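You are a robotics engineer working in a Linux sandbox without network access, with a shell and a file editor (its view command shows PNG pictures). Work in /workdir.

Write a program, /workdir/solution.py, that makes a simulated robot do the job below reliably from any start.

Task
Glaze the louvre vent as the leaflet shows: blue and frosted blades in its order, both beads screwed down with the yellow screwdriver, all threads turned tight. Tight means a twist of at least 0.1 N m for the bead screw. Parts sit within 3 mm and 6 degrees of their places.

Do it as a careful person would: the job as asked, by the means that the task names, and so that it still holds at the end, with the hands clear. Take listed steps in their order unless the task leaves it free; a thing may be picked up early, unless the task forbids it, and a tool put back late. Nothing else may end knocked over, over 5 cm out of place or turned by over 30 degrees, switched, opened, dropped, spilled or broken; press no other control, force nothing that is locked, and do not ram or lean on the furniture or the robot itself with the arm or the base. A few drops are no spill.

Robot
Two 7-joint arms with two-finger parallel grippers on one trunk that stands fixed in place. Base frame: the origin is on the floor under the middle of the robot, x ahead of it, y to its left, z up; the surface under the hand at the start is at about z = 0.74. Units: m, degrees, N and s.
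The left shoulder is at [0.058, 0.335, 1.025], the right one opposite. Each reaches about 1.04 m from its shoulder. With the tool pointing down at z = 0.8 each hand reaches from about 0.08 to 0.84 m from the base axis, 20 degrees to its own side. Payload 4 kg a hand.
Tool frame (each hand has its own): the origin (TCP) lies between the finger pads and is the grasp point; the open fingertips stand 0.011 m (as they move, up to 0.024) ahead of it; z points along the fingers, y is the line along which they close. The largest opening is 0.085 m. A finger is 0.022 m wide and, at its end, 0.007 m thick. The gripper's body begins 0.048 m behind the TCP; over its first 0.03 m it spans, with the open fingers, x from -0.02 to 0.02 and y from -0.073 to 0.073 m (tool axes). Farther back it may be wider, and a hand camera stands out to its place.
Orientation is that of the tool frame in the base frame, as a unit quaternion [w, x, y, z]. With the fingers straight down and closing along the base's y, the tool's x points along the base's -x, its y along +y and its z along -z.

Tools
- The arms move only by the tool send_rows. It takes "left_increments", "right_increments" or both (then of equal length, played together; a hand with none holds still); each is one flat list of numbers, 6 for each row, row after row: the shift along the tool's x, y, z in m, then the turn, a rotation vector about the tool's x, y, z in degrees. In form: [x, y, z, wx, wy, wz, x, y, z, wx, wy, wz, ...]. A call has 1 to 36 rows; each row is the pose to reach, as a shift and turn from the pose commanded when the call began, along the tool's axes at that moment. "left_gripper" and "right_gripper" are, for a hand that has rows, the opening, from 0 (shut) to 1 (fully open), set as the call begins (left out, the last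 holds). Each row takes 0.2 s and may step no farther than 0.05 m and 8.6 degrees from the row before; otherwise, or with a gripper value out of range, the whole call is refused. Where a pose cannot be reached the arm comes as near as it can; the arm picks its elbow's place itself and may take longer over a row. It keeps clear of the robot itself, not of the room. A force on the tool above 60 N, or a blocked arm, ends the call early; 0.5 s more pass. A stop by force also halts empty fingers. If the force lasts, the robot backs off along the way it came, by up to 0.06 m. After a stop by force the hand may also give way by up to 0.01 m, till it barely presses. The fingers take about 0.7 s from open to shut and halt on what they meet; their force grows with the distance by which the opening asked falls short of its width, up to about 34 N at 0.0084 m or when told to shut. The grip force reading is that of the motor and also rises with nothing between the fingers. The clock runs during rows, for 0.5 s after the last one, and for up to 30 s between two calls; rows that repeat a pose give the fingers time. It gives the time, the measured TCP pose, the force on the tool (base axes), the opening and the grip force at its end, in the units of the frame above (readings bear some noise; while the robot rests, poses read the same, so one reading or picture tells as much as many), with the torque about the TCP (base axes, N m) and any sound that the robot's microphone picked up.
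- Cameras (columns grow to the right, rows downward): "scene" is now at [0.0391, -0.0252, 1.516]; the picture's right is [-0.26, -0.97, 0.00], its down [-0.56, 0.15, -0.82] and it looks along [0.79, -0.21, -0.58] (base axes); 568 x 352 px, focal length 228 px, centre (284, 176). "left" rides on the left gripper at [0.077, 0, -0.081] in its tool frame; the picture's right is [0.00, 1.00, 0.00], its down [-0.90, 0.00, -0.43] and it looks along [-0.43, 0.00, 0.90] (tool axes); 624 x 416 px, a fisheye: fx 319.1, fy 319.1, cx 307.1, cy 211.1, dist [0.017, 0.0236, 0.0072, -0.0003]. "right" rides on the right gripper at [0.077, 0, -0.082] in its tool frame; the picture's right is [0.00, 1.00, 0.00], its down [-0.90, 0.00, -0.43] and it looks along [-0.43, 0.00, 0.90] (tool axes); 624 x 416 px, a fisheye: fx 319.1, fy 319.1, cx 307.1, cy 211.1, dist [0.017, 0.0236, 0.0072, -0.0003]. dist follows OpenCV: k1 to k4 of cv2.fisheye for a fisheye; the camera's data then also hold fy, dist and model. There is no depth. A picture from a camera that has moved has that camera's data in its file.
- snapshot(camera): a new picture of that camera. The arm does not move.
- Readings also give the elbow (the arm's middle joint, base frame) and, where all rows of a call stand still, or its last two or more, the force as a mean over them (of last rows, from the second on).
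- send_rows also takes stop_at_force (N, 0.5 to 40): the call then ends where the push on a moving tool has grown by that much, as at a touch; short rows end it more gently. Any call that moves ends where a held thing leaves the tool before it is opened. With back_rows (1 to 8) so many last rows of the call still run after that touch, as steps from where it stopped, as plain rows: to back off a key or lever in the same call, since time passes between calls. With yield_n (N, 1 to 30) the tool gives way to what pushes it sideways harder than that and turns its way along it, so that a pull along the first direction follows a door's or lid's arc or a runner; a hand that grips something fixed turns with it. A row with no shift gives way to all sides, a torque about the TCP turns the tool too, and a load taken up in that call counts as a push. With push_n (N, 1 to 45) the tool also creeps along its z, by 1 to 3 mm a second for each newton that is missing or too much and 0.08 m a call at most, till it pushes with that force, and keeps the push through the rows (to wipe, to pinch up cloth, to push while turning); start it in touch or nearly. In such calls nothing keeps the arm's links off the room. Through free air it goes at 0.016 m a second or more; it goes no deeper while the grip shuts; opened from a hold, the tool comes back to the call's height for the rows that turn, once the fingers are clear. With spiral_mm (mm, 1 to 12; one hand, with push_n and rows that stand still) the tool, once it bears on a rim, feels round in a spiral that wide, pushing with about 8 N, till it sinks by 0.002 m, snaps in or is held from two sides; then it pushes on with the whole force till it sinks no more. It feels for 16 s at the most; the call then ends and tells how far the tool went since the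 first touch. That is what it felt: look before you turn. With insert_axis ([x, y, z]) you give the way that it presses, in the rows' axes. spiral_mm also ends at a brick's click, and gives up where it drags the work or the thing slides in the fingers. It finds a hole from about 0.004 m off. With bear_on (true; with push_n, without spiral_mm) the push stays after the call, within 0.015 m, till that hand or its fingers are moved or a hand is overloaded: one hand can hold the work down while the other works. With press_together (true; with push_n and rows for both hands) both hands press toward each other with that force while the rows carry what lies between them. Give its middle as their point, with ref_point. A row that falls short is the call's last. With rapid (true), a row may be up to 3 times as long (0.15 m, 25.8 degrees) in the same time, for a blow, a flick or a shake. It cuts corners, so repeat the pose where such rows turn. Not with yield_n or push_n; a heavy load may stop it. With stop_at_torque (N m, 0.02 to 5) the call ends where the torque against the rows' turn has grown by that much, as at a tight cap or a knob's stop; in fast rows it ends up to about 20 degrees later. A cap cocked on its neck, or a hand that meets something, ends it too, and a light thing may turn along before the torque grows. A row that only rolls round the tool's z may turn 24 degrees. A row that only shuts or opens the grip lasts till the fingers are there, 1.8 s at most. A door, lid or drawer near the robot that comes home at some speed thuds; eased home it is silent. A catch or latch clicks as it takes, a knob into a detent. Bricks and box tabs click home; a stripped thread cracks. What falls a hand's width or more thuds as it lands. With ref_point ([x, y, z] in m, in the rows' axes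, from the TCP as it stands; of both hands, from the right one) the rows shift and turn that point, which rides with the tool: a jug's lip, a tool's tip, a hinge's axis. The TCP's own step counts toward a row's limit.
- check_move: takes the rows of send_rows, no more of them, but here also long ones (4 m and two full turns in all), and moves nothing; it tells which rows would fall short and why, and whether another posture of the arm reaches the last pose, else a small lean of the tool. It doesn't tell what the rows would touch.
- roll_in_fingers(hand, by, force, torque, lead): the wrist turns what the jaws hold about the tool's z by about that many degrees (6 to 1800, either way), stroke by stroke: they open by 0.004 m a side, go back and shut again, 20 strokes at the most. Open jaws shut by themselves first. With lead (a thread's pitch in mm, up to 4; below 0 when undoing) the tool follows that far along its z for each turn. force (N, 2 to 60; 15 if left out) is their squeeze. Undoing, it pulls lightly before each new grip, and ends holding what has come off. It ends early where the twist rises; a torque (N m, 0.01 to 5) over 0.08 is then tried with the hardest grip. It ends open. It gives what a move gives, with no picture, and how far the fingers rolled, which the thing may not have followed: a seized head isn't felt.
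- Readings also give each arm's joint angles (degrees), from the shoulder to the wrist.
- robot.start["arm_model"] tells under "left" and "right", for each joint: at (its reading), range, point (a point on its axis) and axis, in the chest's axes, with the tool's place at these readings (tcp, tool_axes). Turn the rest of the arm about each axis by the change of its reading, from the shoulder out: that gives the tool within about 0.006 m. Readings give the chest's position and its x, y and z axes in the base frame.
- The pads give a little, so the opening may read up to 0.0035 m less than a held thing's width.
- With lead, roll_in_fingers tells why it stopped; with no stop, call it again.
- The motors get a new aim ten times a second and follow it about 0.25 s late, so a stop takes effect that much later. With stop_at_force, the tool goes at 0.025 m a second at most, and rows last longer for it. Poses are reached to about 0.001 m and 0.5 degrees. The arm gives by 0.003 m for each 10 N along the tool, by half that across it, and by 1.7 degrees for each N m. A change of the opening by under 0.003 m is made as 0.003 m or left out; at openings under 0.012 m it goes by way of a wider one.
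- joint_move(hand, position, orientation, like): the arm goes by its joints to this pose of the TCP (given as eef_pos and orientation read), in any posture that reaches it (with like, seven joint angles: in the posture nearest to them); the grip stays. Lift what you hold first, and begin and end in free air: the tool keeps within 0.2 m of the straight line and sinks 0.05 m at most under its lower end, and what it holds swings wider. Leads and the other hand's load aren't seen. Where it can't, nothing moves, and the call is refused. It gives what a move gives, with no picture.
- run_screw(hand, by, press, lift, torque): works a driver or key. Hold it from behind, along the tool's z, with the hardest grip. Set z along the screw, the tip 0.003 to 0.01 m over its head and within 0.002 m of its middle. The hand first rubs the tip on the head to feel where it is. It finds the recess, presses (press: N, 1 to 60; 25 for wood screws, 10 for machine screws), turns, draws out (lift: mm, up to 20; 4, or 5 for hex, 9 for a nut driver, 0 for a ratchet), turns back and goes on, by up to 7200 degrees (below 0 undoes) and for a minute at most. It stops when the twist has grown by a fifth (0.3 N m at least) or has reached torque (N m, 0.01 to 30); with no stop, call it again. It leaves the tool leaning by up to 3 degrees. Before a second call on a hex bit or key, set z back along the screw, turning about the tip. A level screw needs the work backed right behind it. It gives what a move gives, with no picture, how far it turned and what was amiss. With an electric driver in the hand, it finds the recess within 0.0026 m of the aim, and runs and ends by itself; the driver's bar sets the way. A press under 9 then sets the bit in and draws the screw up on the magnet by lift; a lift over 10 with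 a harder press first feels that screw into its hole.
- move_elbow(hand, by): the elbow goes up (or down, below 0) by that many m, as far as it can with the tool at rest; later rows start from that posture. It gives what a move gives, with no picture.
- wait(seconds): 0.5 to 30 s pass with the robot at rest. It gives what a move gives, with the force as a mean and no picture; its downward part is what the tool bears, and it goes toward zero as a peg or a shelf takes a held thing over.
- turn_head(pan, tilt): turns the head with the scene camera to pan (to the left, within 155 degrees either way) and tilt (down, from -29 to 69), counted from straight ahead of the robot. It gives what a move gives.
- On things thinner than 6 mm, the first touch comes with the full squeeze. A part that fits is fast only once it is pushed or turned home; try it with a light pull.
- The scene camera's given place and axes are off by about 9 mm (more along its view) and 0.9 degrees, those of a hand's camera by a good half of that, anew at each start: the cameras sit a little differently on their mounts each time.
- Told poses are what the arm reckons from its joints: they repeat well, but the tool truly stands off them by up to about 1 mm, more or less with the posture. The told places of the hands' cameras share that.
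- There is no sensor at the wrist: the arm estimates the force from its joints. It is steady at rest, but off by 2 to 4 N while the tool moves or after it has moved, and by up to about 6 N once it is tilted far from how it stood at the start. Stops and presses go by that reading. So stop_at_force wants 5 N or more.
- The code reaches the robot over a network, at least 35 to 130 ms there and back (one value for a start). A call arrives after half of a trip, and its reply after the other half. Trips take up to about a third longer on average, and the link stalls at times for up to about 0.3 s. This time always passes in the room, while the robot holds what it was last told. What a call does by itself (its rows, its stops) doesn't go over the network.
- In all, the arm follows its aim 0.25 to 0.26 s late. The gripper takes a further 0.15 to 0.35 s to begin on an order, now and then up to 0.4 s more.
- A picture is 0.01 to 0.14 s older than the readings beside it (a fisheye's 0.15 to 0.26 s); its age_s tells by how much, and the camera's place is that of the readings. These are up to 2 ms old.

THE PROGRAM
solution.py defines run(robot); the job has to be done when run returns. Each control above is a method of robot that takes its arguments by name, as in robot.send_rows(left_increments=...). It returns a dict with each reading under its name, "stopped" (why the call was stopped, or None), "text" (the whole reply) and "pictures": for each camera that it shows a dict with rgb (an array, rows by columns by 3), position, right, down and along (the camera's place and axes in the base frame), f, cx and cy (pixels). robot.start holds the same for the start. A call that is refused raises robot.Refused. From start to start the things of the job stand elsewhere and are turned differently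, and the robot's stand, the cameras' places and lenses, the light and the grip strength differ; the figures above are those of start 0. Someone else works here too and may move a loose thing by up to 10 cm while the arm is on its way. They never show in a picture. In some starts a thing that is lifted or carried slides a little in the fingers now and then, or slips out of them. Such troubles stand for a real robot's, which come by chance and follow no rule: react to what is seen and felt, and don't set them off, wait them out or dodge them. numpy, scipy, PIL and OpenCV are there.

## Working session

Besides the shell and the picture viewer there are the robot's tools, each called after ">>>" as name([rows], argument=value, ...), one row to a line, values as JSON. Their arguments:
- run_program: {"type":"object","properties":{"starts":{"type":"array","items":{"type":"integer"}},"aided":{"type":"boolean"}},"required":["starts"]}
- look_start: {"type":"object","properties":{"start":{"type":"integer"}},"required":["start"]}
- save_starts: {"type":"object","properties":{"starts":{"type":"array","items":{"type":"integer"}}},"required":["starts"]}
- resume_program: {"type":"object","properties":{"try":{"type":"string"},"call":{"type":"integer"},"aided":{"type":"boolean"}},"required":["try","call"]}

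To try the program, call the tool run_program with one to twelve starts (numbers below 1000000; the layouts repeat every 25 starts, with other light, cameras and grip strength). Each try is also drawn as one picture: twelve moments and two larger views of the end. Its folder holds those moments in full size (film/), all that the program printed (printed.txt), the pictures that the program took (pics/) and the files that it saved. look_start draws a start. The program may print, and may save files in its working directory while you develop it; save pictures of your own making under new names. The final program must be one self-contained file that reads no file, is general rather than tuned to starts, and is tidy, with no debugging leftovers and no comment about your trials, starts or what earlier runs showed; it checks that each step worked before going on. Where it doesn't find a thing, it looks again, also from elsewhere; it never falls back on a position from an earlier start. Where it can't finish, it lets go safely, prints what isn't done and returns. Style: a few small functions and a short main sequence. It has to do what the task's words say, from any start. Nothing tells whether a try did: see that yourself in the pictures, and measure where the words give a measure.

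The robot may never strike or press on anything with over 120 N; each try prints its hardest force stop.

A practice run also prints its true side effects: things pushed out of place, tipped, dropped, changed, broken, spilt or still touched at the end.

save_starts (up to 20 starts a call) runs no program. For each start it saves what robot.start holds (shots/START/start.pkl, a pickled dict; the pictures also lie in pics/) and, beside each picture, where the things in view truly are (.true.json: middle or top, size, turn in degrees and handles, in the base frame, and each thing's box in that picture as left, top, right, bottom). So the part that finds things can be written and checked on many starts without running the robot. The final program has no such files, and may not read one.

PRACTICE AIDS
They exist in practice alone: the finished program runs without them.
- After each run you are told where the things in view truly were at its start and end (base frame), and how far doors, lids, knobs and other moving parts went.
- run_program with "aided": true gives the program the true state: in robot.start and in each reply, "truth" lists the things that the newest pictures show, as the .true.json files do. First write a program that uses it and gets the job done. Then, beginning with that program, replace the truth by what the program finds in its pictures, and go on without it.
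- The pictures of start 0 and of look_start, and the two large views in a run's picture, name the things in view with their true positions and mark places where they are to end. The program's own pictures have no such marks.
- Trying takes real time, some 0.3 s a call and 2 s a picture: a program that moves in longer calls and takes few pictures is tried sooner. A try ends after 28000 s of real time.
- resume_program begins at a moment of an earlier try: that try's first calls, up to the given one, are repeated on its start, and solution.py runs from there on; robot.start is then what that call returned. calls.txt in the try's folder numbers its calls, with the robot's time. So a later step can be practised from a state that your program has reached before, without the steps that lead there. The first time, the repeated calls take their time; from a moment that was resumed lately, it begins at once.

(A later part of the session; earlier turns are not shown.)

```bash
cd /workdir; cat src/b_see.py
```

```text
# ---------------------------------------------------------------- seeing

class View:
    """One fisheye picture. Colours are logarithms, so that differences do not depend on the light."""

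    def __init__(self, picture, origin, mount):
        axes = Rotation.from_matrix(np.transpose([picture["right"], picture["down"], picture["along"]]))
        self.told = inv(origin) @ shift(*picture["position"]) @ spin(axes.as_rotvec(True))
        self.pose = self.told @ mount
        self.focus = np.array([picture["f"], picture["fy"]])
        self.centre = np.array([picture["cx"], picture["cy"]])
        self.lens = [*picture["dist"][::-1], 1.0]
        self.image = np.log(cv2.GaussianBlur(picture["rgb"].astype(np.float32), (0, 0), 0.6) + 10)

    def project(self, points):
        local = carry(inv(self.pose), points)
        radius = np.hypot(local[..., :1], local[..., 1:2]) + 1e-12
        angle = np.arctan2(radius, local[..., 2:])
        return self.centre + self.focus * local[..., :2] / radius * angle * np.polyval(self.lens, angle ** 2)

    def colour(self, points):
        """The colours at a two-dimensional array of points; NaN outside the picture."""
        pixels = self.project(points).astype(np.float32)
        return cv2.remap(self.image, pixels, None, cv2.INTER_LINEAR, borderValue=(np.nan,) * 3)

    def flatten(self, pose, xs, ys):
        """The picture laid on the x-y plane of pose."""
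        x, y = np.meshgrid(xs, ys)
        return self.colour(carry(pose, np.stack([x, y, 0 * x], axis=-1)))


def redness(colour):
    return colour[..., 0] - colour[..., 1]


def blueness(colour):
    return colour[..., 2] - colour[..., 0]


def yellowness(colour):
    return 2 * colour[..., 1] - colour[..., 0] - colour[..., 2]


def line(start, end, outward, room, pitch=0.005):
    """Outline samples (point, outward normal, room to either side) along a straight edge."""
    count = int(norm(np.subtract(end, start)) / pitch) + 1
    return [[*np.add(start, np.subtract(end, start) * (k + 0.5) / count), *outward, room] for k in range(count)]


def hole(x, y, z=0.0, radius=0.0025):
    angles = np.linspace(0, 2 * np.pi, 12, endpoint=False)
    return [[x + radius * c, y + radius * s, z, -c, -s, 0, radius] for c, s in zip(np.cos(angles), np.sin(angles))]


def rectangle(x, y, length, width, z=0.0):
    """The outline of a rectangle about (x, y); its short sides are sampled more densely."""
    (x0, x1), (y0, y1) = (x - length / 2, x + length / 2), (y - width / 2, y + width / 2)
    room = min(length, width) / 2
    along, across = np.clip([length / 14, width / 14], 0.0008, 0.005)
    return (line((x0, y0, z), (x0, y1, z), -X, room, across) + line((x1, y0, z), (x1, y1, z), X, room, across)
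            + line((x0, y0, z), (x1, y0, z), -Y, room, along) + line((x0, y1, z), (x1, y1, z), Y, room, along))


def any_edge(inside, outside):
    return np.tanh(norm(inside - outside, axis=-1) / 0.5)


def red_edge(inside, outside):
    return 0.5 * any_edge(inside, outside) + np.tanh((redness(inside) - redness(outside)) / 0.25)


def glass_edge(inside, outside):
    return np.tanh((blueness(inside) - blueness(outside)) / 0.5)


def edge_of(colour):
    """The contrast across the edge of a thing of that colour."""
    return lambda inside, outside: (0.5 * any_edge(inside, outside)
                                    + any_edge(outside, colour) - any_edge(inside, colour))


def fit(view, pose, outline, spans, contrast=any_edge, coarse=0.002, fine=0.00015):
    """Slides an outline along x, y and z and turns it about z, by up to spans, till the picture shows
    the most contrast across it. Returns the pose and that contrast."""
    outline, spans = np.array(outline), np.array(spans, float)
    points, normals, room = outline[:, :3], outline[:, 3:6], outline[:, 6:]
    pixel = norm(carry(pose, points.mean(axis=0)) - place(view.pose)) / view.focus[0]
    scale = np.array([1, 1, 2, np.degrees(1 / norm(points, axis=1).max())])
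    step = coarse
    while True:
        counts = np.ceil(spans / scale / step)
        *shifts, turns = [np.linspace(-s, s, 2 * int(n) + 1) for s, n in zip(spans, counts)]
        offsets = np.array(list(itertools.product(*shifts))) @ pose[:3, :3].T
        width = np.minimum(max(step, 1.2 * pixel), room)
        sides = points - normals * width, points + normals * width
        scores = np.array([np.nan_to_num(contrast(*[view.colour(carry(pose @ turn(Z, t), side) + offsets[:, None])
                                                    for side in sides])).mean(axis=1) for t in turns])
        which, where = np.unravel_index(np.argmax(scores), scores.shape)
        pose = shift(*offsets[where]) @ pose @ turn(Z, turns[which])
        if step <= fine:
            return pose, scores.max()
        spans, step = np.minimum(spans, scale * step * 0.99), step / 3


def best(findings):
    return max(findings, key=lambda finding: finding[1])


def cylinder(radius, top, bottom):
    angles = np.linspace(0, 2 * np.pi, 20, endpoint=False)
    return np.array([[radius * np.cos(a), radius * np.sin(a), z] for a in angles for z in (top, bottom)])


def brass(image, grain):
    """How much yellower than its surroundings each pixel is, from 0 to 1."""
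    yellow = np.nan_to_num(yellowness(image))
    around = cv2.morphologyEx(cv2.GaussianBlur(yellow, (0, 0), 0.0007 / grain), cv2.MORPH_OPEN,
                              np.ones((int(0.008 / grain) * 2 + 1,) * 2))
    return np.clip((yellow - around - 0.05) / 0.4, 0, 1)


def glare(image, grain):
    """How near each pixel is to the brightest ones, from 0 to 1."""
    green = np.nan_to_num(image[..., 1])
    return np.clip((green - np.percentile(green, 99.5) + 0.22) / 0.14, 0, 1)


def locate(views, plane, parts, turns, reach, feature=brass, hidden=(), grain=0.00025, rim=0.002):
    """Slides the silhouette of some convex parts, turned in each of the given ways, over the x-y plane
    till the feature is strongest within it and weakest on a rim round it. Returns pose and contrast.
    Hidden parts count neither way."""
    half = int((max(norm(part, axis=1).max() for part in parts) * 1.2 + 2 * rim) / grain)
    slide = int(reach / grain)
    steps = np.arange(-half - slide, half + slide + 1) * grain
    images = [np.float32(feature(view.flatten(plane, steps, steps), grain)) for view in views]
    disc = cv2.getStructuringElement(cv2.MORPH_ELLIPSE, (int(rim / grain) * 2 + 1,) * 2)

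    def silhouette(view, pose, shapes):
        eye, mask = place(inv(plane) @ view.pose), np.zeros((2 * half + 1,) * 2, np.uint8)
        for points in (carry(pose, shape) for shape in shapes):
            flat = eye[:2] + (points[:, :2] - eye[:2]) * eye[2] / (eye[2] - points[:, 2:])
            cv2.fillConvexPoly(mask, cv2.convexHull(np.int32((flat / grain + half) * 8)), 1, shift=3)
        return mask

    def scores(view, image, pose):
        inside = silhouette(view, pose, parts)
        around = cv2.dilate(inside, disc) > inside | silhouette(view, pose, hidden)
        return cv2.matchTemplate(image, np.float32(inside / inside.sum() - around / around.sum()), cv2.TM_CCORR)

    maps = np.array([np.mean([scores(*seen, pose) for seen in zip(views, images)], axis=0) for pose in turns])
    which, row, column = np.unravel_index(np.argmax(maps), maps.shape)
    return plane @ shift((column - slide) * grain, (row - slide) * grain) @ turns[which], maps.max()


# ---------------------------------------------------------------- frame and leaflet

def stile(side, top=0.0):
    return rectangle(side * STILE, 0, 0.028, 0.3, top) + 2 * hole(side * STILE, 0, top)


FRAME, FRAME_HOLES = stile(NEAR) + stile(FAR), hole(-STILE, 0) + hole(STILE, 0)
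SIGHTS = (0.27, 0, 15, 15), (0.25, -20, 50, 12), (0.27, 5, 10, 48), (0.23, 45, -15, 30), (0.25, 55, 10, 25)


def frame_marks():
    """The frame's screw holes and stile ends, each with its outline about it."""
    for x in (-STILE, STILE):
        yield (x, 0, 0), hole(0, 0)
        for end in (-1, 1):
            sides = [line((s * 0.014, 0, 0), (s * 0.014, -end * 0.02, 0), s * X, 0.01, 0.002) for s in (-1, 1)]
            yield (x, end * 0.15, 0), sides[0] + sides[1] + line((-0.013, 0, 0), (0.013, 0, 0), end * Y, 0.01, 0.0015)


def find_frame(arm):
    """Roughly by its outline, then by its two screw holes."""
    for y, lean in ((-0.15, 22), (0.0, 25), (-0.35, 15)):
        view = arm.look_from(shift(y=y) @ gaze(0.38, lean=lean), grip=OPEN)
        frame, _ = fit(view, shift(y=y), FRAME[::3], (0.2, 0.35, 0, 20), red_edge, coarse=0.011, fine=0.004)
        frame, score = fit(view, frame, FRAME_HOLES, (0.04, 0.025, 0.02, 4), coarse=0.0015, fine=0.0006)
        note("frame", score, place(frame), bearing(frame[:, 0]))
        if score > 0.8 and fit(view, frame, FRAME, (0.002, 0.002, 0.004, 0.5), red_edge)[1] > 0.28:
            return raised(frame, -frame[2, 3])
    raise Trouble("the frame is nowhere in sight")


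def calibrate(arm):
    """Finds how the hand's camera sits on its mount, and the frame's pose, from several sides."""
    views = []
    for distance, yaw, roll, lean in SIGHTS:
        views.append(arm.look_from(gaze(distance, -arm.sign * yaw, -arm.sign * roll, lean), grip=OPEN))
        arm.lift_elbow()
    unpack = lambda v: (shift(*v[:3] / 1000) @ spin(v[3:6]), shift(*v[6:8] / 1000) @ turn(Z, v[8]))
    doubt = np.array([5, 5, 8, 0.45, 0.45, 0.45, 20, 20, 2])

    def errors(values):
        mount, frame = unpack(values)
        for view in views:
            view.pose = view.told @ mount
        misses = [view.project(carry(frame, mark)) - pixel for view, mark, pixel in seen]
        return np.r_[np.ravel(misses) / 1.4, values / doubt]

    values = np.zeros(9)
    for span in (0.016, 0.004, 0.002):
        seen = []
        for view in views:
            frame, _ = fit(view, unpack(values)[1], FRAME, (span, span, span, 1), red_edge)
            for mark, outline in frame_marks():
                spot, score = fit(view, frame @ shift(*mark), outline, (0.003, 0.003, 0, 0), coarse=0.001)
                if score > 0.3:
                    seen.append((view, mark, view.project(place(spot))))
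        if len(seen) < 12:
            raise Trouble(f"the {arm.side} camera does not see the frame clearly")
        values = least_squares(errors, values, loss="cauchy").x
        miss = np.median(np.abs(errors(values)[:-9]))
    if len(seen) < 27 or miss > 1:
        note("calibrate BAD", len(seen), miss, values)
        raise Trouble(f"the {arm.side} camera's views of the frame disagree")
    arm.mount, frame = unpack(values)
    arm.rebase(frame)
    note("calibrate", arm.side, len(seen), miss, values, place(arm.origin), bearing(arm.origin[:, 0]))


def panel_order(image):
    """Which blades are blue, left to right, in the leaflet's view from above; None if it is not there."""
    image = cv2.blur(np.nan_to_num(image), (3, 3))
    ink = image - cv2.morphologyEx(image, cv2.MORPH_CLOSE, np.ones((131, 131)))
    dark = ink[..., 1] < -0.55
    blue, brown = dark & (blueness(ink) > 0.3), dark & (redness(ink) > 0.12)
    mask = cv2.morphologyEx(np.uint8(blue | brown), cv2.MORPH_CLOSE, np.ones((11, 3)))
    for contour in cv2.findContours(mask, cv2.RETR_LIST, cv2.CHAIN_APPROX_SIMPLE)[0]:
        hull = cv2.convexHull(contour)[:, 0]
        corners = np.float32([hull[np.argmax(hull @ way)] for way in ((-1, -1), (1, -1), (1, 1), (-1, 1))])
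        if not 3000 < cv2.contourArea(corners) < 50000:
            continue
        warp = cv2.getPerspectiveTransform(corners, np.float32([(0, 0), (100, 0), (100, 50), (0, 50)]))
        panel = cv2.warpPerspective(np.float32(np.dstack([blue, brown])), warp, (100, 50))
        stripes = np.array([panel[14:36, x - 3:x + 4].mean(axis=(0, 1)) for x in (13, 28, 43, 57, 72, 87)])
        order = stripes[:, 0] > 0.5
        rails = min(panel[2:5, 10:90, 1].mean(), panel[45:48, 10:90, 1].mean())
        if rails > 0.7 and np.abs(stripes[:, 0] - order).max() < 0.25 and order.sum() == 3:
            return order.tolist()


def read_leaflet(arm):
    for y, yaw in ((-0.25, 0), (-0.15, -25), (-0.15, 20), (-0.3, -20), (0.0, 30)):
        sheet = shift(-0.03, y, 0) @ turn(Z, yaw) @ shift(0.36, 0, 0.02)
        view = arm.look_from(sheet @ gaze(0.40, lean=55, dip=10), grip=OPEN)
        upright = sheet @ turn(Y, 15) @ turn(Z, -90) @ turn(X, -90)
        order = panel_order(view.flatten(upright, np.arange(-0.45, 0.45, 0.001), np.arange(-0.2, 0.3, 0.001)))
        note("leaflet", order)
        if order:
            return order
    raise Trouble("the leaflet cannot be read")
```

```bash
cd /workdir; cat src/c_blades.py src/d_beads.py src/g_main.py src/dev_wrap.py build.sh src/t_survey.py
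```

```text
# ---------------------------------------------------------------- blades
# A blade's axes: x along it, y from its top edge to its bottom edge, z through the glass.

BLADE, BLADE_EDGE, GLASS = rectangle(0, 0, 0.15, 0.07), rectangle(0, 0, 0.15, 0.005), 0.005
PINCH = shift(y=-0.033) @ turn(X, 90) @ slanted(20)  # the tool on a blade's top edge
RACK = shift(-0.025, 0.3, 0.006)
SWAP = shift(-0.09, 0, 0.13)


def slot(number):
    return shift(0, 0.1 - 0.04 * number, -0.0297) @ turn(X, -50)


def blades_in_rack(view, blue):
    """The top edges of that colour. Frosted blades have green edges; blue ones may glare white."""
    for y in np.linspace(-0.09, 0.09, 6):
        edge = view.flatten(RACK @ shift(y=y), np.arange(-0.066, 0.067, 0.002), np.arange(-0.004, 0.0041, 0.001))
        glass = np.percentile(blueness(edge), 15, axis=1).max()
        green = np.median(np.minimum(-redness(edge), edge[..., 1] - edge[..., 2]), axis=1).max()
        note("rack", y, blue, glass, green)
        if glass > -0.3 and (green < 0.06) == blue:
            yield RACK @ shift(y=y)


def find_blade(left, blue):
    for yaw in (0, -20, 20):
        for edge in blades_in_rack(left.look_from(RACK @ gaze(0.25, yaw, lean=3), grip=0.02), blue):
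            view = left.look_from(raised(edge, 0.07) @ slanted(20))
            edge, score = fit(view, edge, BLADE_EDGE, (0.03, 0.01, 0, 3), glass_edge)
            note("edge", score, place(edge), bearing(edge[:, 0]), left.joints)
            if score > 0.4:
                return edge @ shift(z=-0.035) @ turn(X, -90)
    raise Trouble(f"no {'blue' if blue else 'frosted'} blade is in sight")


def fetch_blade(left, right, blue):
    """The left hand draws a blade from the rack and passes it to the right one, which can lean as the slots do."""
    grasp = find_blade(left, blue) @ PINCH
    left.go(raised(grasp, 0.02))
    left.glide(grasp, step=0.01)
    left.take("blade", GLASS)
    right.go(SWAP @ shift(y=-0.06) @ PINCH, grip=0.03)
    left.lift(0.1)
    left.go(SWAP @ turn(X, 180) @ PINCH)
    left.expect("blade", GLASS)
    right.go(SWAP @ PINCH, step=0.02)
    right.take("blade", GLASS)
    right.source = None
    left.grip(0.03)
    left.go(SWAP @ shift(y=0.07) @ turn(X, 180) @ PINCH)


def measure_blade(view, right, held):
    """Corrects the blade's pose in the right hand by how it stands to the frame. Also returns its colour."""
    guess = right.pose @ held @ shift(z=GLASS / 2)
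    colour = np.median(view.flatten(guess, np.linspace(-0.05, 0.05, 21), np.linspace(0, 0.015, 4)), axis=(0, 1))
    face, _ = fit(view, guess, BLADE, (0.024, 0.02, 0, 20), edge_of(colour), coarse=0.003, fine=0.001)
    face, score = fit(view, face, BLADE, (0.0015, 0.0015, 0.007, 0.8), edge_of(colour), coarse=0.0007)
    frame, frame_score = fit(view, np.eye(4), FRAME, (0.004, 0.003, 0.003, 0.6), red_edge, coarse=0.001)
    slid = inv(guess) @ shift(x=-frame[0, 3]) @ face
    note("blade", score, frame_score, place(slid), bearing(slid[:, 0]), place(frame), bearing(frame[:, 0]), colour)
    if score < 0.4 or frame_score < 0.1:
        raise Trouble("the blade and the frame cannot be made out")
    return held @ shift(*place(slid)[:2]) @ turn(Z, bearing(slid[:, 0])), colour


def slide_home(right, seat, held):
    """Pushes the blade down its slots. Returns whether it got to their end."""
    right.glide(seat @ shift(y=-0.08) @ inv(held), step=0.02)
    for _ in range(3):
        right.glide(seat @ shift(y=0.002) @ inv(held), step=0.005, stop_at_force=8)
        short = -place(inv(seat) @ right.pose @ held)[1]
        note("short", short, right.torque, right.joints)
        if not 0.003 < short < 0.055:
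            break
    return short <= 0.003


def blade_is_seated(view, seat, colour):
    top = line((-0.06, -0.035, GLASS / 2), (0.06, -0.035, GLASS / 2), -Y, 0.01)
    seen, score = fit(view, seat, top, (0, 0.015, 0, 0), edge_of(colour))
    note("seated", score, place(inv(seat) @ seen))
    return score > 0.3 and norm(place(inv(seat) @ seen)) < 0.004


def fit_blade(left, right, again, number, order):
    if not right.holding:
        fetch_blade(left, right, order[number])
    seat, held = slot(number), inv(PINCH)
    ready = seat @ shift(y=-0.1)
    right.go(ready @ inv(held))
    left.go(shift(*place(ready)) @ gaze(0.2, roll=-60, dip=5), grip=OPEN)
    left.lift_elbow()
    for bias in (0, 0.001, -0.001, 0.002, -0.002):
        right.expect("blade", GLASS)
        held, colour = measure_blade(left.look(), right, held)
        if (blueness(colour) > 0.35) != order[number]:
            raise Trouble("the blade in the hand has the wrong colour")
        if slide_home(right, shift(x=bias) @ seat, held):
            grasp = right.aim
            right.grip(0.014)
            right.glide(seat @ shift(y=-0.07) @ inv(held), step=0.02)
            if blade_is_seated(left.look(), seat, colour):
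                return
            right.glide(grasp, step=0.01, stop_at_force=8)
            right.grip(0)
        right.glide(ready @ inv(held), step=0.02, rest=2)
    raise Trouble("the blade does not go into its slots")


# ---------------------------------------------------------------- beads
# A bead's axes: at the middle of its top face, x along it.

BEAD_WIDTH, BORE = 0.028, 0.0032
BEAD_HOLES = hole(-0.11, 0) + hole(0.11, 0) + hole(0, 0, radius=BORE)
BEAD_IN_HAND = hole(-0.11, 0) + 4 * hole(0, 0, radius=BORE) + [
    sample for y in (-0.014, 0.014) for start, end in ((-0.12, -0.095), (-0.03, 0.06))
    for sample in line((start, y, 0), (end, y, 0), np.sign(y) * Y, 0.01, 0.004)]
BEAD = rectangle(0, 0, 0.3, BEAD_WIDTH) + BEAD_HOLES
CLASP = shift(-0.0625, 0, 0.018) @ slanted(25)  # the tool on a bead
# The offsets at which a part is tried where it sticks, nearest first.
PROBES = sorted(0.0013 * np.array(list(itertools.product((0, -1, 1), (0, -1, 1, -2, 2)))), key=norm)


def bead_seat(side, roll=0.0):
    """The bead on its stile, or rolled toward the robot on its near edge."""
    edge = BEAD_WIDTH / 2 * np.sin(np.radians(roll))
    return shift(side * STILE, 0, edge) @ turn(Y, -roll) @ shift(z=BEAD_TOP) @ turn(Z, 90)


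def easy_roll(right, tool_at):
    """The least roll at which the hand is within its reach."""
    return next((roll for roll in range(0, 30, 2) if norm(right.reach(raised(tool_at(roll), 0.02))) < 0.72), 30)


def bead_on_stile(right, side):
    """The pose of a bead that lies on that stile, or None; and whether it is down on its pins."""
    view = right.look_from(shift(side * STILE) @ turn(Y, -28) @ gaze(0.24, yaw=90), grip=OPEN)
    bead, score = fit(view, bead_seat(side), BEAD_HOLES, (0.024, 0.024, 0.009, 9), coarse=0.0015)
    off = inv(bead_seat(side)) @ bead
    note("bead seat", side, score, place(off), bearing(off[:, 0]))
    seated = score > 0.9 and norm(place(off)) < 0.0045 and abs(bearing(off[:, 0])) < 0.7
    return bead if score > 0.7 and bead[2, 3] > 0.006 else None, seated


def find_bead(right):
    """Looks where the beads are laid out, then wider for one that lies askew."""
    for x, y, lean, askew in ((-0.025, -0.27, 12, 24), (-0.05, -0.35, 25, 90), (0.02, -0.22, 18, 90)):
        view = right.look_from(shift(x, y, BOARD_TOP) @ gaze(0.36, lean=lean), grip=OPEN)
        for lane in np.arange(-0.2, -0.5, -0.06):
            bead = shift(-0.025, lane, -0.046)
            bead, _ = fit(view, bead, BEAD[::3], (0.12, 0.03, 0, askew), red_edge, coarse=0.009, fine=0.003)
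            bead, score = fit(view, bead, BEAD, (0.008, 0.003, 0, 1), red_edge)
            note("bead", lane, score, place(bead), bearing(bead[:, 0]))
            if score > 0.34:
                return bead @ turn(Z, 180 * (bearing(bead[:, 0]) < -60))
    raise Trouble("no bead is in sight")


def pick_bead(right, bead):
    clasp = lambda roll: shift(z=-BEAD_TOP / 2) @ turn(X, -roll) @ shift(z=BEAD_TOP / 2) @ CLASP
    grip = clasp(easy_roll(right, lambda roll: bead @ clasp(roll)))
    view = right.look_from(raised(bead @ grip, 0.085), grip=0.045)
    bead, score = fit(view, bead, BEAD_HOLES, (0.008, 0.008, 0.012, 1.5), coarse=0.0015)
    note("bead near", score, place(bead), bearing(bead[:, 0]), right.joints)
    if score < 0.6:
        raise Trouble("the bead is no longer where it was")
    right.go(raised(bead @ grip, 0.025))
    right.glide(bead @ grip, step=0.005, stop_at_force=8)
    right.take("bead", BEAD_WIDTH)
    right.lift(0.085 - bead[2, 3])


def measure_bead(right, pose, held, pitches, spans):
    """Brings the bead to pose and corrects how it lies in the hand. Also returns the picture."""
    view = right.look_from(pose @ inv(held))
    right.expect("bead", BEAD_WIDTH)
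    guess, jaws = right.pose @ held, shift(*place(CLASP))
    wood = np.median(view.flatten(guess, np.linspace(-0.02, 0.03, 11), [-0.007, 0.007]), axis=(0, 1))
    ways = [guess @ jaws @ turn(Y, pitch) @ inv(jaws) for pitch in pitches]
    bead, score = best(fit(view, way, BEAD_IN_HAND, spans, edge_of(wood), coarse=0.0015) for way in ways)
    note("bead held", score, place(inv(guess) @ bead), rotvec(inv(guess) @ bead))
    if score < 0.35:
        raise Trouble("the bead cannot be made out in the hand")
    return inv(right.pose) @ bead, view


def lower_bead(right, goal):
    """Sets the bead down on its pins, feeling round for them."""
    right.go(raised(goal, 0.025))
    for dx, dy in PROBES:
        right.go(shift(dx, dy, 0.014) @ goal, step=0.02)
        right.glide(shift(dx, dy, -0.003) @ goal, step=0.003, stop_at_force=6)
        note("bead down", place(right.pose) - place(goal), right.torque, right.joints)
        if right.pose[2, 3] < goal[2, 3] + 0.004:
            return
    raise Trouble("the bead does not go onto its pins")


def fit_bead(left, right, again, side):
    left.park()
    right.park()
    bead, seated = bead_on_stile(right, side) if again else (None, False)
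    if seated:
        return
    pick_bead(right, find_bead(right) if bead is None else bead)
    over_frame = shift(-0.01, 0, 0.12) @ turn(Y, -20) @ turn(Z, 90)
    held, _ = measure_bead(right, over_frame, inv(CLASP), range(-9, 10), (0.015, 0.003, 0.005, 1.5))
    roll = easy_roll(right, lambda roll: bead_seat(side, roll) @ inv(held))
    held, view = measure_bead(right, shift(-0.05 * side, 0, 0.03) @ bead_seat(side, roll), held, [0], (0.015, 0, 0, 0))
    holes = hole(-STILE, 0) + (hole(STILE, 0, BEAD_TOP, BORE) if side == NEAR else hole(STILE, 0))
    frame, score = fit(view, np.eye(4), holes, (0.005, 0.005, 0.004, 1.5), coarse=0.001)
    note("holes", roll, score, place(frame), bearing(frame[:, 0]))
    if score < 0.7:
        raise Trouble("the frame's holes cannot be made out")
    frame = raised(frame, -frame[2, 3])
    lower_bead(right, frame @ bead_seat(side, roll) @ inv(held))
    right.rebase(frame)
    right.grip(0.04)
    right.glide(right.aim @ shift(z=-0.04), step=0.02)
    if not bead_on_stile(right, side)[1]:
        raise Trouble("the bead does not lie on its pins")


# ---------------------------------------------------------------- the job

def survey(left, right, again, order):
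    """Finds the frame, checks both hand cameras against it and reads the leaflet's order."""
    left.settle(inv(left.origin) @ shift(0.56, 0.2, 1.04) @ slanted(30))
    right.settle(inv(right.origin) @ shift(0.56, -0.22, 1.06) @ slanted(35))
    right.rebase(find_frame(right))
    left.rebase(inv(left.origin) @ right.origin)
    left.park()
    calibrate(right)
    order[:] = read_leaflet(right)
    right.park()
    calibrate(left)
    left.park()


def persist(left, right, name, step, *details):
    """Does one step; after any trouble it clears the hands away and starts the step afresh."""
    for attempt in range(8):
        try:
            if attempt and step is not survey:
                left.withdraw()
                right.withdraw()
            step(left, right, attempt > 0, *details)
            return True
        except (Trouble, right.robot.Refused) as trouble:
            print(f"{name}: {trouble}")
            note("TROUBLE", name, trouble)
    return False


def let_go(arm):
    """Puts down what the hand still holds and takes the hand away. A blade is laid on the table."""
    if arm.source is None:
        arm.source = shift(-0.03, -0.5, TABLE_TOP + 0.025) @ turn(X, -50) @ PINCH
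    try:
        arm.withdraw()
    except (Trouble, arm.robot.Refused) as trouble:
        print(f"letting go: {trouble}")


def run(robot):
    left, right = Arm(robot, "left"), Arm(robot, "right")
    order, driver, sides = [], Driver(right), SIDES.items()
    steps = [("reading the leaflet", survey, order),
             *((f"blade {number + 1}", fit_blade, number, order) for number in range(6)),
             *((f"{name} bead", fit_bead, side) for side, name in sides),
             *((f"{name} screw", fit_screw, side) for side, name in sides),
             *((f"tightening the {name} screw", tighten_screw, side, driver) for side, name in sides),
             ("putting the screwdriver back", return_driver, driver)]
    while steps and persist(left, right, *steps[0]):
        steps.pop(0)
    if steps:
        let_go(left)
        let_go(right)
        print("Not done:", ", ".join(name for name, *_ in steps))




# ---- development wrapper
import pickle, os, glob, time as _time
np.set_printoptions(precision=4, suppress=True, linewidth=220)
_LOG = open('notes.txt', 'w')
_STATE = {'t': 0}
def note(*a):
    print(f"[{_STATE['t']:.0f}|{_STATE.get('n', 0)}]", *[round(float(x), 4) if isinstance(x, (float, np.floating)) else x for x in a], file=_LOG, flush=True)
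class Recorder:
    """Records replies; with REPLAY = (folder, calls) it first replays that many of an earlier try."""
    def __init__(s, robot):
        s._r, s.Refused, s.n, s.old, s.out = robot, robot.Refused, 0, [], open('record.pkl', 'wb')
        if REPLAY:
            f = open(f'/workdir/runs/{REPLAY[0]}/record.pkl', 'rb')
            s.old = [pickle.load(f) for _ in range(REPLAY[1] + 1)]
        s.start = s._keep('start', {}, s._unpack(s.old[0][2]) if s.old else robot.start)
    def _unpack(s, r):
        if isinstance(r, str): return r
        return {**r, 'pictures': {k: {**c, 'rgb': cv2.imdecode(c['rgb'], 1)} for k, c in (r.get('pictures') or {}).items()}}
    def _keep(s, name, kw, r):
        small = r if isinstance(r, str) else {**r, 'pictures': {k: {**c, 'rgb': cv2.imencode('.png', c['rgb'])[1]} for k, c in (r.get('pictures') or {}).items()}}
        pickle.dump((name, kw, small), s.out); s.out.flush()
        if isinstance(r, str):
            note('REFUSED', name, r[:200]); raise s.Refused(r)
        _STATE['t'] = r.get('time', _STATE['t']); _STATE['n'] = s.n
        odd = [(k, str(r[k])[:160]) for k in r if not any(w in k for w in ('_', 'joint', 'chest', 'head pan', 'time', 'text', 'pictures', 'taken', 'truth', 'stopped'))]
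        if odd: note('EXTRA', odd)
        if r.get('stopped'): note('STOP', r['stopped'][:110])
        return r
    def __getattr__(s, name):
        def call(**kw):
            s.n += 1
            if s.n < len(s.old):
                assert s.old[s.n][0] == name, (s.n, s.old[s.n][0], name)
                return s._keep(name, s.old[s.n][1], s._unpack(s.old[s.n][2]))
            try: r = getattr(s._r, name)(**kw)
            except s.Refused as e: r = str(e)
            return s._keep(name, kw, r)
        return call
_run = run
def run(robot):
    t = _time.time(); note('wall', _time.strftime('%H:%M:%S'))
    try: _run(Recorder(robot))
    except Exception as e:
        import traceback; note(traceback.format_exc()); print('EXC', repr(e)[:100])
    finally: note('end', 'wall', _time.strftime('%H:%M:%S'), 'cpu', _time.process_time())
#!/bin/bash
# usage: build.sh "REPLAY value" parts...
r=$1; shift; cd /workdir/src; { cat "$@"; echo "REPLAY = $r"; cat dev_wrap.py; } > ../solution.py; python -m py_compile ../solution.py
def run(robot):
    left, right = Arm(robot, "left"), Arm(robot, "right")
    left.settle(shift(0.56, 0.2, 1.04) @ slanted(30), -35); note(left.joints)
    right.settle(shift(0.56, -0.22, 1.06) @ slanted(35), 30); note(right.joints)
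    frame = find_frame(right)
    frame = calibrate(right, frame)
    read_leaflet(right, frame)
    right.look_from(frame @ shift(-0.06, -0.31, BOARD_TOP) @ gaze(0.3, lean=5))
    right.look_from(frame @ shift(-0.15, -0.33, BOARD_TOP) @ gaze(0.2, lean=0))
    right.go(frame @ shift(-0.15, -0.3, 0.2) @ slanted(30))
    calibrate(left, frame)
    left.look_from(frame @ shift(-0.025, 0.3, 0) @ gaze(0.25, lean=0))
    note(left.joints, right.joints)
```

```bash
cd /workdir; cat src/e_screws.py src/f_driver.py
```

```text
# ---------------------------------------------------------------- screws
# A screw's axes: at the middle of its head's top, z from its tip to its head.

HEAD_WIDTH = 0.0105
HEAD, SHANK = cylinder(HEAD_WIDTH / 2, 0, -0.004), cylinder(0.0023, -0.004, -SCREW_LENGTH)
STANDING, LYING = shift(z=SCREW_LENGTH), shift(0.009, 0, 0.006) @ turn(Y, 78)
STANDING_GRIP = shift(-0.0015, 0, -0.0075) @ slanted(38) @ shift(*-FINGER_CORNER)
LYING_GRIP = shift(0.0036, 0, -0.0064) @ slanted(78) @ shift(*-FINGER_CORNER)
APPROACHES = [turn(Z, yaw) for yaw in sorted(range(-90, 91, 15), key=abs)]
UPRIGHT = turn(X, -90)  # a screw or the driver in an upright plane

# What the fingers must keep clear of, each as the middle of its top and its half sizes.
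FRAME_BOX = shift(z=BEAD_TOP), 0.11, 0.164
FIXTURES = [FRAME_BOX, (shift(-0.025, 0, BOARD_TOP), 0.165, 0.42), (shift(-0.025, 0.3, -0.04), 0.09, 0.11),
            (shift(-0.116, -0.246, -0.056), 0.005, 0.054), (shift(0.061, -0.246, -0.056), 0.005, 0.054),
            (shift(-0.141, -0.355, -0.052), 0.015, 0.04)]


def screw_seat(side, proud=0.008):
    return shift(side * STILE, 0, BEAD_TOP + proud)


def stands(screw):
    return screw[2, 2] > 0.7


def brass_spots(view, middle, grain=0.0007):
    """Where the picture shows brass things of a screw's size, other than in the beads."""
    steps = np.arange(-0.2, 0.2, grain)
    mask = np.uint8(brass(view.flatten(middle, steps, steps), grain) > 0.35)
    mask = cv2.morphologyEx(cv2.morphologyEx(mask, cv2.MORPH_OPEN, np.ones((3, 3))), cv2.MORPH_CLOSE, np.ones((7, 7)))
    _, _, sizes, centres = cv2.connectedComponentsWithStats(mask)
    beads = view.project([place(screw_seat(side)) for side in (FAR, NEAR)])
    for size, centre in zip(sizes * grain, centres * grain + steps[0]):
        spot = carry(middle, [*centre, 0])
        in_bead = norm(beads - view.project(spot), axis=1).min() < 20
        if 4e-5 < size[4] * grain < 3e-4 and size[2:4].max() < 0.035 and not in_bead:
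            yield spot


def distance(points, box):
    top, *half = box
    local = carry(inv(top), points)
    return np.maximum((np.abs(local[:, :2]) - half).max(axis=1), local[:, 2]).min()


def loose_screws(right, handle):
    """Searches the board and the table round it, and looks at each screw from two sides.
    Yellow on the screwdriver's handle is no screw."""
    ways = [STANDING] + [turn(Z, yaw) @ LYING for yaw in range(0, 360, 10)]
    for x, y in ((-0.13, -0.13), (-0.11, -0.38), (-0.14, -0.26), (0.03, -0.3), (-0.1, -0.52), (-0.14, 0.08),
                 (0.03, -0.48), (-0.23, -0.3), (-0.23, -0.05), (0.1, -0.24), (-0.1, -0.7), (-0.16, 0.22)):
        middle = shift(x, y, BOARD_TOP + 0.008)
        for spot in brass_spots(right.look_from(middle @ gaze(0.22, lean=8), grip=OPEN), middle):
            views = [right.look_from(shift(*spot) @ gaze(0.21, roll=roll, lean=8)) for roll in (-18, 18)]
            screw, score = best(locate(views, shift(*spot[:2], floor), [HEAD, SHANK], ways, 0.02)
                                for floor in (BOARD_TOP, TABLE_TOP))
            note("screw", spot, score, place(screw), screw[:3, 2])
            if score > 0.32 and distance([place(screw)], handle) > 0:
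                yield screw


def find_screw(right, side, handle):
    """A loose screw. For the far bead, one that stands is best."""
    lying = None
    for screw in loose_screws(right, handle):
        if side == NEAR or stands(screw) or lying is not None and norm(place(screw) - place(lying)) > 0.008:
            return screw
        lying = screw
    if lying is None:
        raise Trouble("no screw is in sight")
    return lying


def close_up(view, plane, parts, turns):
    """Locates a screw from above, where its head may glare white."""
    return best(locate([view], plane, parts, turns, 0.006, feature) for feature in (brass, glare))


def room(right, tool, boxes):
    """How far the slightly open fingers stay from the boxes, or the arm from the end of its reach."""
    fingers = [(x, side * y, z) for x in np.linspace(-0.011, 0.011, 5) for side in (-1, 1)
               for y, z in ((0.011, 0.024), (0.018, 0.024), (0.02, 0.012), (0.022, 0), (0.028, -0.015), (0.04, -0.04))]
    return min(right.spare(tool), *(distance(carry(tool, fingers), box) for box in boxes))


def lift_screw(right, tool, slack=0.0025):
    right.go(raised(tool, 0.02))
    right.glide(tool, step=0.004, stop_at_force=5)
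    right.take("screw", HEAD_WIDTH, slack)
    right.lift(CARRY - tool[2, 3])


def pick_screw(right, screw, grip):
    """Has a close look at the screw and lifts it with the tool at grip."""
    rest, yaws = (STANDING, [0]) if stands(screw) else (LYING, range(-9, 10, 3))
    if not stands(screw):
        right.settle(right.standoff(screw @ grip))
    view = right.look_from(raised(screw @ grip, 0.1), raised(screw @ grip, 0.035), grip=0.022)
    screw, score = close_up(view, screw @ inv(rest), [HEAD, SHANK], [turn(Z, yaw) @ rest for yaw in yaws])
    note("screw near", score, place(screw), bearing(screw[:, 0]), right.joints)
    if score < 0.33:
        raise Trouble("the screw is no longer where it was")
    lift_screw(right, screw @ grip)


def pick_standing(right, screw, boxes):
    """Comes from the side that leaves most room."""
    ways = [screw @ way for way in APPROACHES]
    pick_screw(right, max(ways, key=lambda way: min(room(right, way @ STANDING_GRIP, boxes), 0.003)), STANDING_GRIP)


def move_into_open(right, screw, boxes):
    """Takes a screw that lies hemmed in or far out in whichever way the hand can, and lays it where the beads were."""
    middle = shift(*place(screw @ inv(LYING)))
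    pinches = [shift(x, 0, 0.0016) @ slanted(lean) @ shift(*-FINGER_CORNER)
               for x, lean in ((-0.011, 0), (-0.004, 0), (-0.018, 0), (-0.005, 15), (-0.003, 30))]
    ways = [(middle @ way @ pinch, pinch) for pinch in pinches for way in APPROACHES]
    tool, pinch = max(ways, key=lambda way: min(room(right, raised(way[0], 0.004), boxes), 0.004))
    note("pinch", place(tool), bearing(tool[:, 0]), tool[:3, 2], room(right, raised(tool, 0.004), boxes))
    right.settle(right.standoff(tool))
    right.go(raised(tool, 0.1), grip=0.026)
    lift_screw(right, tool, 0.009)
    right.source = shift(-0.05, -0.26, BOARD_TOP) @ pinch
    right.put_down()
    right.withdraw()


def fetch_screw(right, side):
    """Lifts a loose screw by its head. Returns the tool's pose on it."""
    handle = find_driver(right) @ shift(0.02, 0, 0.016), 0.055, 0.017
    screw, boxes = find_screw(right, side, handle), FIXTURES + [handle]
    note("room", room(right, screw @ LYING_GRIP, boxes))
    if not stands(screw) and room(right, screw @ LYING_GRIP, boxes) < -0.001:
        move_into_open(right, screw, boxes)
        screw = find_screw(right, side, handle)
    if stands(screw):
        pick_standing(right, screw, boxes)
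        return STANDING_GRIP
    pick_screw(right, screw, LYING_GRIP)
    return LYING_GRIP


def side_view(left, side):
    """The left camera's picture, and the upright plane through the screw's hole that faces it."""
    view, mouth = left.look(), screw_seat(side, 0)
    return view, mouth @ turn(Z, bearing(place(mouth) - place(view.pose)) - 90) @ turn(X, 90)


def watch(left, side, yaw=0):
    """Looks at a screw's hole from the left, and from yaw degrees nearer the robot. The wrist follows only so far."""
    eye = screw_seat(side, 0) @ turn(Z, yaw) @ shift(-0.0044, 0.1876, 0.1012) @ turn(Z, min(15 - yaw, 0))
    left.go(eye @ turn(X, -70) @ slanted(25) @ shift(-0.077, 0, 0.081), grip=0.03, rest=2)
    return side_view(left, side)


def find_head(view, plane):
    """The top of the head of the screw in the hole, in the plane's axes; None if there is none."""
    head, score = locate([view], plane @ shift(y=0.006), [HEAD], [UPRIGHT], 0.006,
                         hidden=[cylinder(0.003, 0.02, -0.02)], grain=0.0002)
    note("head", score, place(inv(plane) @ head)) if score < 0.4 else None
    return place(inv(plane) @ head) if score > 0.15 else None


def screw_is_in(left, side):
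    head = find_head(*watch(left, side))
    note("screw in", head)
    left.park()
    return head is not None and abs(head[0]) < 0.004 and head[1] < 0.0115


def aim_screw(left, right, side, hover, grip):
    """The tool's pose with the screw's tip at the hole. The right camera lines it up along the bead,
    the left one across."""
    view = right.look_from(shift(x=-0.035) @ hover @ grip)
    right.expect("screw", HEAD_WIDTH)
    mouth, score = fit(view, screw_seat(side, 0), hole(0, 0, radius=BORE), (0.006, 0.006, 0, 0), coarse=0.001)
    head, head_score = close_up(view, right.pose @ inv(grip), [HEAD], [np.eye(4)])
    along = mouth[1, 3] - head[1, 3] + (right.pose @ inv(grip))[1, 3]
    note("aim right", score, place(mouth), head_score, place(inv(right.pose @ inv(grip)) @ head), right.joints)
    right.go(shift(y=along) @ hover @ grip, step=0.02)
    view, plane = watch(left, side)
    mouth, mouth_score = fit(view, screw_seat(side, 0), hole(0, 0, radius=BORE), (0.005, 0, 0.003, 0), coarse=0.001)
    tip, tip_score = locate([view], plane @ shift(y=0.008), [cylinder(0.0023, 0.008, 0)], [UPRIGHT], 0.007,
                            hidden=[cylinder(0.006, 0.02, 0.008)], grain=0.0002)
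    note("aim left", mouth_score, place(mouth), tip_score, place(tip), left.joints)
    if min(score, mouth_score) < 0.35 or min(head_score, tip_score) < 0.15:
        raise Trouble("the screw and its hole cannot be made out")
    return shift(*(place(mouth) - place(tip)) * [1, 0, 1]) @ right.pose


def insert_screw(left, right, side, grip):
    hover = screw_seat(side, SCREW_LENGTH + 0.008) @ turn(Z, 10)
    if grip is LYING_GRIP:
        right.point_ahead(shift(0.04, -0.3, 0.05) @ hover @ grip)
    if right.pose[1, 3] < -0.18:
        right.go(shift(-0.02, -0.18, 0.02) @ hover @ grip)  # round the open blades, where a screw would be lost
    right.go(shift(-0.035, 0, 0.02) @ hover @ grip)
    mouth = aim_screw(left, right, side, hover, grip)
    for dx, dy in PROBES:
        right.go(shift(dx, dy, 0.004) @ mouth)
        right.glide(shift(dx, dy, -0.008) @ mouth, step=0.002, stop_at_force=5)
        note("screw down", place(right.pose) - place(mouth), right.gap)
        if right.pose[2, 3] < mouth[2, 3] - 0.005:
            break
    else:
        raise Trouble("the screw does not go into its hole")
    right.grip(0.02)
    right.go(raised(right.pose, 0.05), step=0.02)
    if not screw_is_in(left, side):
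        raise Trouble("the screw does not stand in its hole")
    if grip is LYING_GRIP:
        right.withdraw()


def fit_screw(left, right, again, side):
    """A screw that lies can be stood up only at the near bead; from there it can be moved on."""
    if again and screw_is_in(left, side):
        return
    right.park()
    if not (again and side == FAR and screw_is_in(left, NEAR)):
        grip = fetch_screw(right, side)
        if side == NEAR or grip is STANDING_GRIP:
            return insert_screw(left, right, side, grip)
        insert_screw(left, right, NEAR, grip)
    pick_standing(right, screw_seat(NEAR), [FRAME_BOX])
    insert_screw(left, right, FAR, STANDING_GRIP)


# ---------------------------------------------------------------- screwdriver
# Its axes: in the thick of the handle, x toward the tip.

DRIVER_LENGTH, HANDLE_WIDTH = 0.169, 0.0315
YELLOW_PARTS = [carry(turn(Y, 90), np.vstack(rings)) for rings in (
    (cylinder(0.016, -0.018, -0.026), cylinder(0.009, -0.034, -0.034)), (cylinder(0.012, 0.044, 0.067),))]
SHAFT = [sample for side in (-1, 1)
         for sample in line((0.075, side * 0.003, -0.005), (0.16, side * 0.003, -0.011), side * Y, 0.002)]
POINT = np.vstack([cylinder(0.0006, 0, 0), cylinder(0.0025, 0.0036, 0.012)])
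DRIVER_GRIP = shift(z=0.011) @ turn(Z, 180) @ DOWN
HOLD = place(inv(DRIVER_GRIP))  # where the jaws meet the handle's axis, from the TCP
STROKE = 46.5  # to either side: a quarter turn and the play of the cross
STAGES = np.linspace(STROKE, -STROKE, 4)
RECESS, PRESS, TIGHT = 0.0025, 0.0045, 0.25


def yellow(image, grain):
    shade = yellowness(image)
    return np.nan_to_num(np.clip((shade - np.nanmedian(shade) - 0.1) / 0.4, 0, 1))


def darkness(image, grain):
    return -image.max(axis=-1)


def sight_driver(right, x, y):
    """Looks round that spot for the yellow ends of the handle; the shaft tells which way it points."""
    middle = shift(x, y, ground(x, y) + 0.015)
    view = right.look_from(middle @ gaze(0.3, lean=10), grip=OPEN)
    driver, score = locate([view], middle, YELLOW_PARTS, [turn(Z, yaw) for yaw in range(0, 360, 4)], 0.14,
                           yellow, grain=0.001, rim=0.004)
    shaft = lambda way: fit(view, way, SHAFT, (0, 0.005, 0, 4), coarse=0.001, fine=0.001)[1]
    reverse = driver @ shift(0.033) @ turn(Z, 180)
    note("driver", score, shaft(driver), shaft(reverse), place(driver), bearing(driver[:, 0]))
    return reverse if shaft(reverse) > shaft(driver) + 0.08 else driver, score


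def find_driver(right):
    for spot in ((-0.03, -0.36), (-0.13, -0.25), (-0.1, -0.55), (0.1, -0.45), (0.1, -0.2), (0, 0), (-0.15, 0),
                 (-0.1, -0.75)):
        driver, score = sight_driver(right, *spot)
        if score > 0.2 and norm(driver[:2, 3] - spot) > 0.06:
            driver, score = sight_driver(right, *driver[:2, 3])
        if score > 0.36:
            return driver
    raise Trouble("the screwdriver is nowhere in sight")


def grasp_driver(right, driver, grip):
    """Has a close look at the handle and shuts the jaws on it. Returns where it lies."""
    right.settle(right.standoff(driver @ grip))
    view = right.look_from(raised(driver @ grip, 0.09), grip=0.06)
    driver, score = locate([view], driver, YELLOW_PARTS, [turn(Z, yaw) for yaw in range(-6, 7)], 0.025,
                           yellow, grain=0.0005, rim=0.003)
    note("driver near", score, place(driver), bearing(driver[:, 0]), right.joints)
    if score < 0.25:
        raise Trouble("the screwdriver is no longer where it was")
    right.go(raised(driver @ grip, 0.035))
    right.glide(driver @ grip, step=0.005, stop_at_force=8)
    right.take("screwdriver", HANDLE_WIDTH, 0.005)
    return driver


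def bring_nearer(right, driver):
    """Takes a screwdriver that lies far out with the hand leaning, and lays it where the beads were."""
    tool = driver @ turn(Z, 180 * (driver[0, 0] > 0)) @ DRIVER_GRIP
    hinge = np.cross(right.reach(tool), Z)
    pivot = shift(*place(driver))
    ways = [pivot @ turn(hinge / norm(hinge), lean) @ inv(pivot) @ tool for lean in (10, 20, 30, 40)]
    tool = next((way for way in ways if right.spare(way) > 0), ways[-1])
    driver = grasp_driver(right, driver, inv(driver) @ tool)
    right.source = shift(*np.subtract((-0.04, -0.31, BOARD_TOP + 0.015), carry(driver, 0.05 * X))) @ right.pose
    right.lift(0.08)
    right.put_down()
    right.withdraw()


class Driver:
    """The screwdriver in the right hand."""

    def __init__(self, right):
        self.right, self.home, self.tip = right, None, None
        self.proud = {}  # how high each screw's head stood before it was turned

    def pick(self):
        """Takes the handle from above. The place where it is first taken is its home."""
        right, driver = self.right, find_driver(self.right)
        if right.spare(driver @ DRIVER_GRIP) < 0:
            bring_nearer(right, driver)
            driver = find_driver(right)
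        driver = grasp_driver(right, driver, DRIVER_GRIP)
        self.home = driver if self.home is None else self.home
        self.track(np.array([-DRIVER_LENGTH, 0, 0.023]))
        right.lift(0.08)

    def track(self, tip):
        """Notes where the tip now is in the hand, and so how the hand must stand to lay the driver back."""
        self.tip, lean = tip, spin(np.degrees(np.cross(-X, (tip - HOLD) / norm(tip - HOLD))))
        self.right.source = self.home @ shift(DRIVER_LENGTH) @ turn(Z, 180) @ DOWN @ inv(shift(*tip) @ lean)


class Bit:
    """The driver's tip over one screw. The handle creeps in the jaws, so a Kalman filter keeps track of the
    tip in the hand, of the screw's head, and of the extra offset that the arm has at the end of a stroke."""

    def __init__(self, left, driver, side):
        self.left, self.right, self.driver, self.side = left, driver.right, driver, side
        self.state = np.r_[driver.tip, place(screw_seat(side)), 0, 0, 0]
        self.doubt = np.diag(np.square([4, 8, 8, 2, 1.5, 2, 1, 1, 1]) * 1e-6)
        self.heading = bearing(self.state[3:6] - self.right.shoulder)
        self.angle, self.idle, self.lost = STROKE, np.zeros(len(STAGES) - 1), True

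    def head(self, angle):
        return self.state[3:6] - self.state[6:] * (STROKE - angle) / (2 * STROKE)

    def pose(self, angle, height, press=0.0):
        """The tool's pose with the driver upright and its tip at that height over the head. Under a press
        the arm gives upward and forward, which is allowed for."""
        shaft = carry(slanted(90), self.state[:3] - HOLD)
        tool = turn(Z, self.heading + angle) @ spin(np.degrees(np.cross(shaft / norm(shaft), -Z))) @ slanted(90)
        give = carry(turn(Z, self.heading), carry(turn(Z, angle), X) * 0.32 + X * 0.2) + Z
        return shift(*self.head(angle) + height * Z - press * give) @ tool @ shift(*-self.state[:3])

    def swing(self, end, height, press=0.0, first=(), rest=0):
        angles = np.linspace(self.angle, end, int(abs(end - self.angle) / 8) + 2)[1:]
        stopped = self.right.glide(*first, *(self.pose(angle, height, press) for angle in angles), rest=rest)
        self.angle = end
        if stopped:
            raise Trouble(stopped)

    def observe(self, view, plane):
        """Takes in how the tip stands to the head in a picture. Returns the height of the head."""
        self.right.expect("screwdriver", HANDLE_WIDTH, 0.006)
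        if self.state[0] > 0.032 - DRIVER_LENGTH:
            raise Trouble("the handle has crept too far through the jaws")
        head, tool, eye = find_head(view, plane), self.right.pose, place(inv(plane) @ view.pose)
        if head is None:
            raise Trouble("the screw is not in its hole")
        ways = np.array([plane[:3, 0], Z - plane[:3, 2] * eye[1] / eye[2]])
        rows = np.hstack([ways @ tool[:3, :3], -ways, ways * (STROKE - self.angle) / (2 * STROKE)])
        guess = plane @ shift(*head[:2] + rows @ self.state + ways @ place(tool))
        tip, score = locate([view], guess, [POINT], [UPRIGHT], 0.013, darkness, grain=0.0002)
        note("see", int(self.angle), score, np.round(head[:2] * 1000, 1), np.round(place(inv(guess) @ tip)[:2] * 1000, 1), np.round(self.state * 1000, 1), np.round((carry(tool, self.state[:3]) - self.head(self.angle)) * 1000, 1))
        if score < 0.25:
            raise Trouble("the screwdriver's tip cannot be made out")
        miss = place(inv(guess) @ tip)[:2]
        if norm(miss) > 0.003 and not self.lost:  # the handle has slid in the jaws
            self.doubt[:3, :3] += np.diag(np.square([2, 4, 4]) * 1e-6)
            self.lost = True
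        gain = self.doubt @ rows.T @ inv(rows @ self.doubt @ rows.T + np.diag([0.0004, 0.001]) ** 2)
        self.state += gain @ miss
        self.doubt -= gain @ rows @ self.doubt
        self.driver.track(self.state[:3].copy())
        return head[1]

    def line_up(self, height):
        """Looks at the tip from two sides, at the start of a stroke."""
        self.right.go(self.pose(STROKE, height))
        for yaw in (35 * self.side, 0):
            self.observe(*watch(self.left, self.side, yaw))
        self.lost = False

    def twist(self):
        """The mean of what the arm feels and of what its lag tells, in N m."""
        lag = rotvec(self.right.pose @ inv(self.right.aim))[2]
        note("  twist", (self.right.torque[2] + lag / 1.7) / 2, self.right.torque[2], lag, np.round((carry(self.right.pose, self.state[:3]) - self.head(self.angle)) * 1000, 1), self.right.gap)
        return (self.right.torque[2] + lag / 1.7) / 2

    def tare(self):
        """A stroke through the air shows what the arm reads without a load."""
        self.right.aim = self.right.pose
        for stage, end in enumerate(STAGES[1:]):
            self.swing(end, 0.005)
            self.idle[stage] = self.twist()

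    def stroke(self):
        """Sets the tip into the head, turns and draws it out. Returns whether the tip strayed,
        and the twist that the screw stood against, if it did."""
        self.right.aim, resistance = self.right.pose, 0.0
        setting = [self.pose(STROKE, *depth) for depth in ((0.002,), (0,), (-RECESS,), (-RECESS, PRESS))]
        for stage, end in enumerate(STAGES[1:]):
            self.swing(end, -RECESS, PRESS, first=[] if stage else setting)
            twist = self.twist() - self.idle[stage]
            off = carry(self.right.pose, self.state[:3]) - self.head(end)
            astray = norm(off[:2]) > 0.003 or off[2] < -0.006
            if twist > TIGHT:
                self.swing(end - 7.5, -RECESS, PRESS)
                further = self.twist() - self.idle[stage]
                if further > TIGHT:
                    resistance = (twist + further) / 2
                    self.swing(self.angle + 4, -RECESS, rest=2)
            elif not astray:
                self.idle[stage] += 0.3 * twist
            if astray or resistance:
                break
        self.swing(self.angle, 0.004, first=[self.pose(self.angle, -RECESS)], rest=1)
        self.doubt += np.diag(np.square([0.5, 1, 1, 0.15, 0.15, 0.25, 0.1, 0.1, 0.1]) * 1e-6)
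        note("stroke", "tight" if resistance else "astray" if astray else None, self.idle)
        return astray, resistance


def tighten_screw(left, right, again, side, driver):
    """Turns one screw till the left camera sees its head down and the arm feels it resist, once hard or twice."""
    if not right.holding:
        driver.pick()
        right.point_ahead(shift(-0.02, -0.33, 0.23) @ turn(Z, 10) @ slanted(90))
        note("upright", right.joints)
    bit, astray, resistance, felt = Bit(left, driver, side), False, 0.0, 0.0
    right.go(bit.pose(0, 0.05))
    right.lift_elbow()
    bit.line_up(0.016)
    bit.line_up(0.005)
    bit.tare()
    for _ in range(40):
        height = bit.observe(*side_view(left, side))
        if height < max(0.0052, driver.proud.setdefault(side, height) - 0.0017):
            felt += resistance
        if felt > 1.8 * TIGHT:
            break
        if right.joints[2] > 0:  # the elbow has wandered toward the other arm
            bit.swing(0, 0.004)
            right.lift_elbow()
            note("elbow", right.joints)
        bit.swing(STROKE, 0.004, rest=1)
        bit.observe(*side_view(left, side))
        if astray or bit.lost:
            bit.line_up(0.004)
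        astray, resistance = bit.stroke()
    else:
        raise Trouble("the screw does not come tight")
    note("tight", right.joints, left.joints)
    print(f"The {SIDES[side]} screw is down and stands against about {resistance:.2f} N m.")
    left.park()
    right.go(bit.pose(0, 0.05))


def return_driver(left, right, again, driver):
    for _ in range(3):
        right.withdraw()
        off = inv(driver.home) @ find_driver(right)
        note("driver back", place(off), bearing(off[:, 0]))
        if norm(place(off)) < 0.025 and abs(bearing(off[:, 0])) < 15:
            return right.park()
        driver.pick()
    raise Trouble("the screwdriver does not stay in its place")
```

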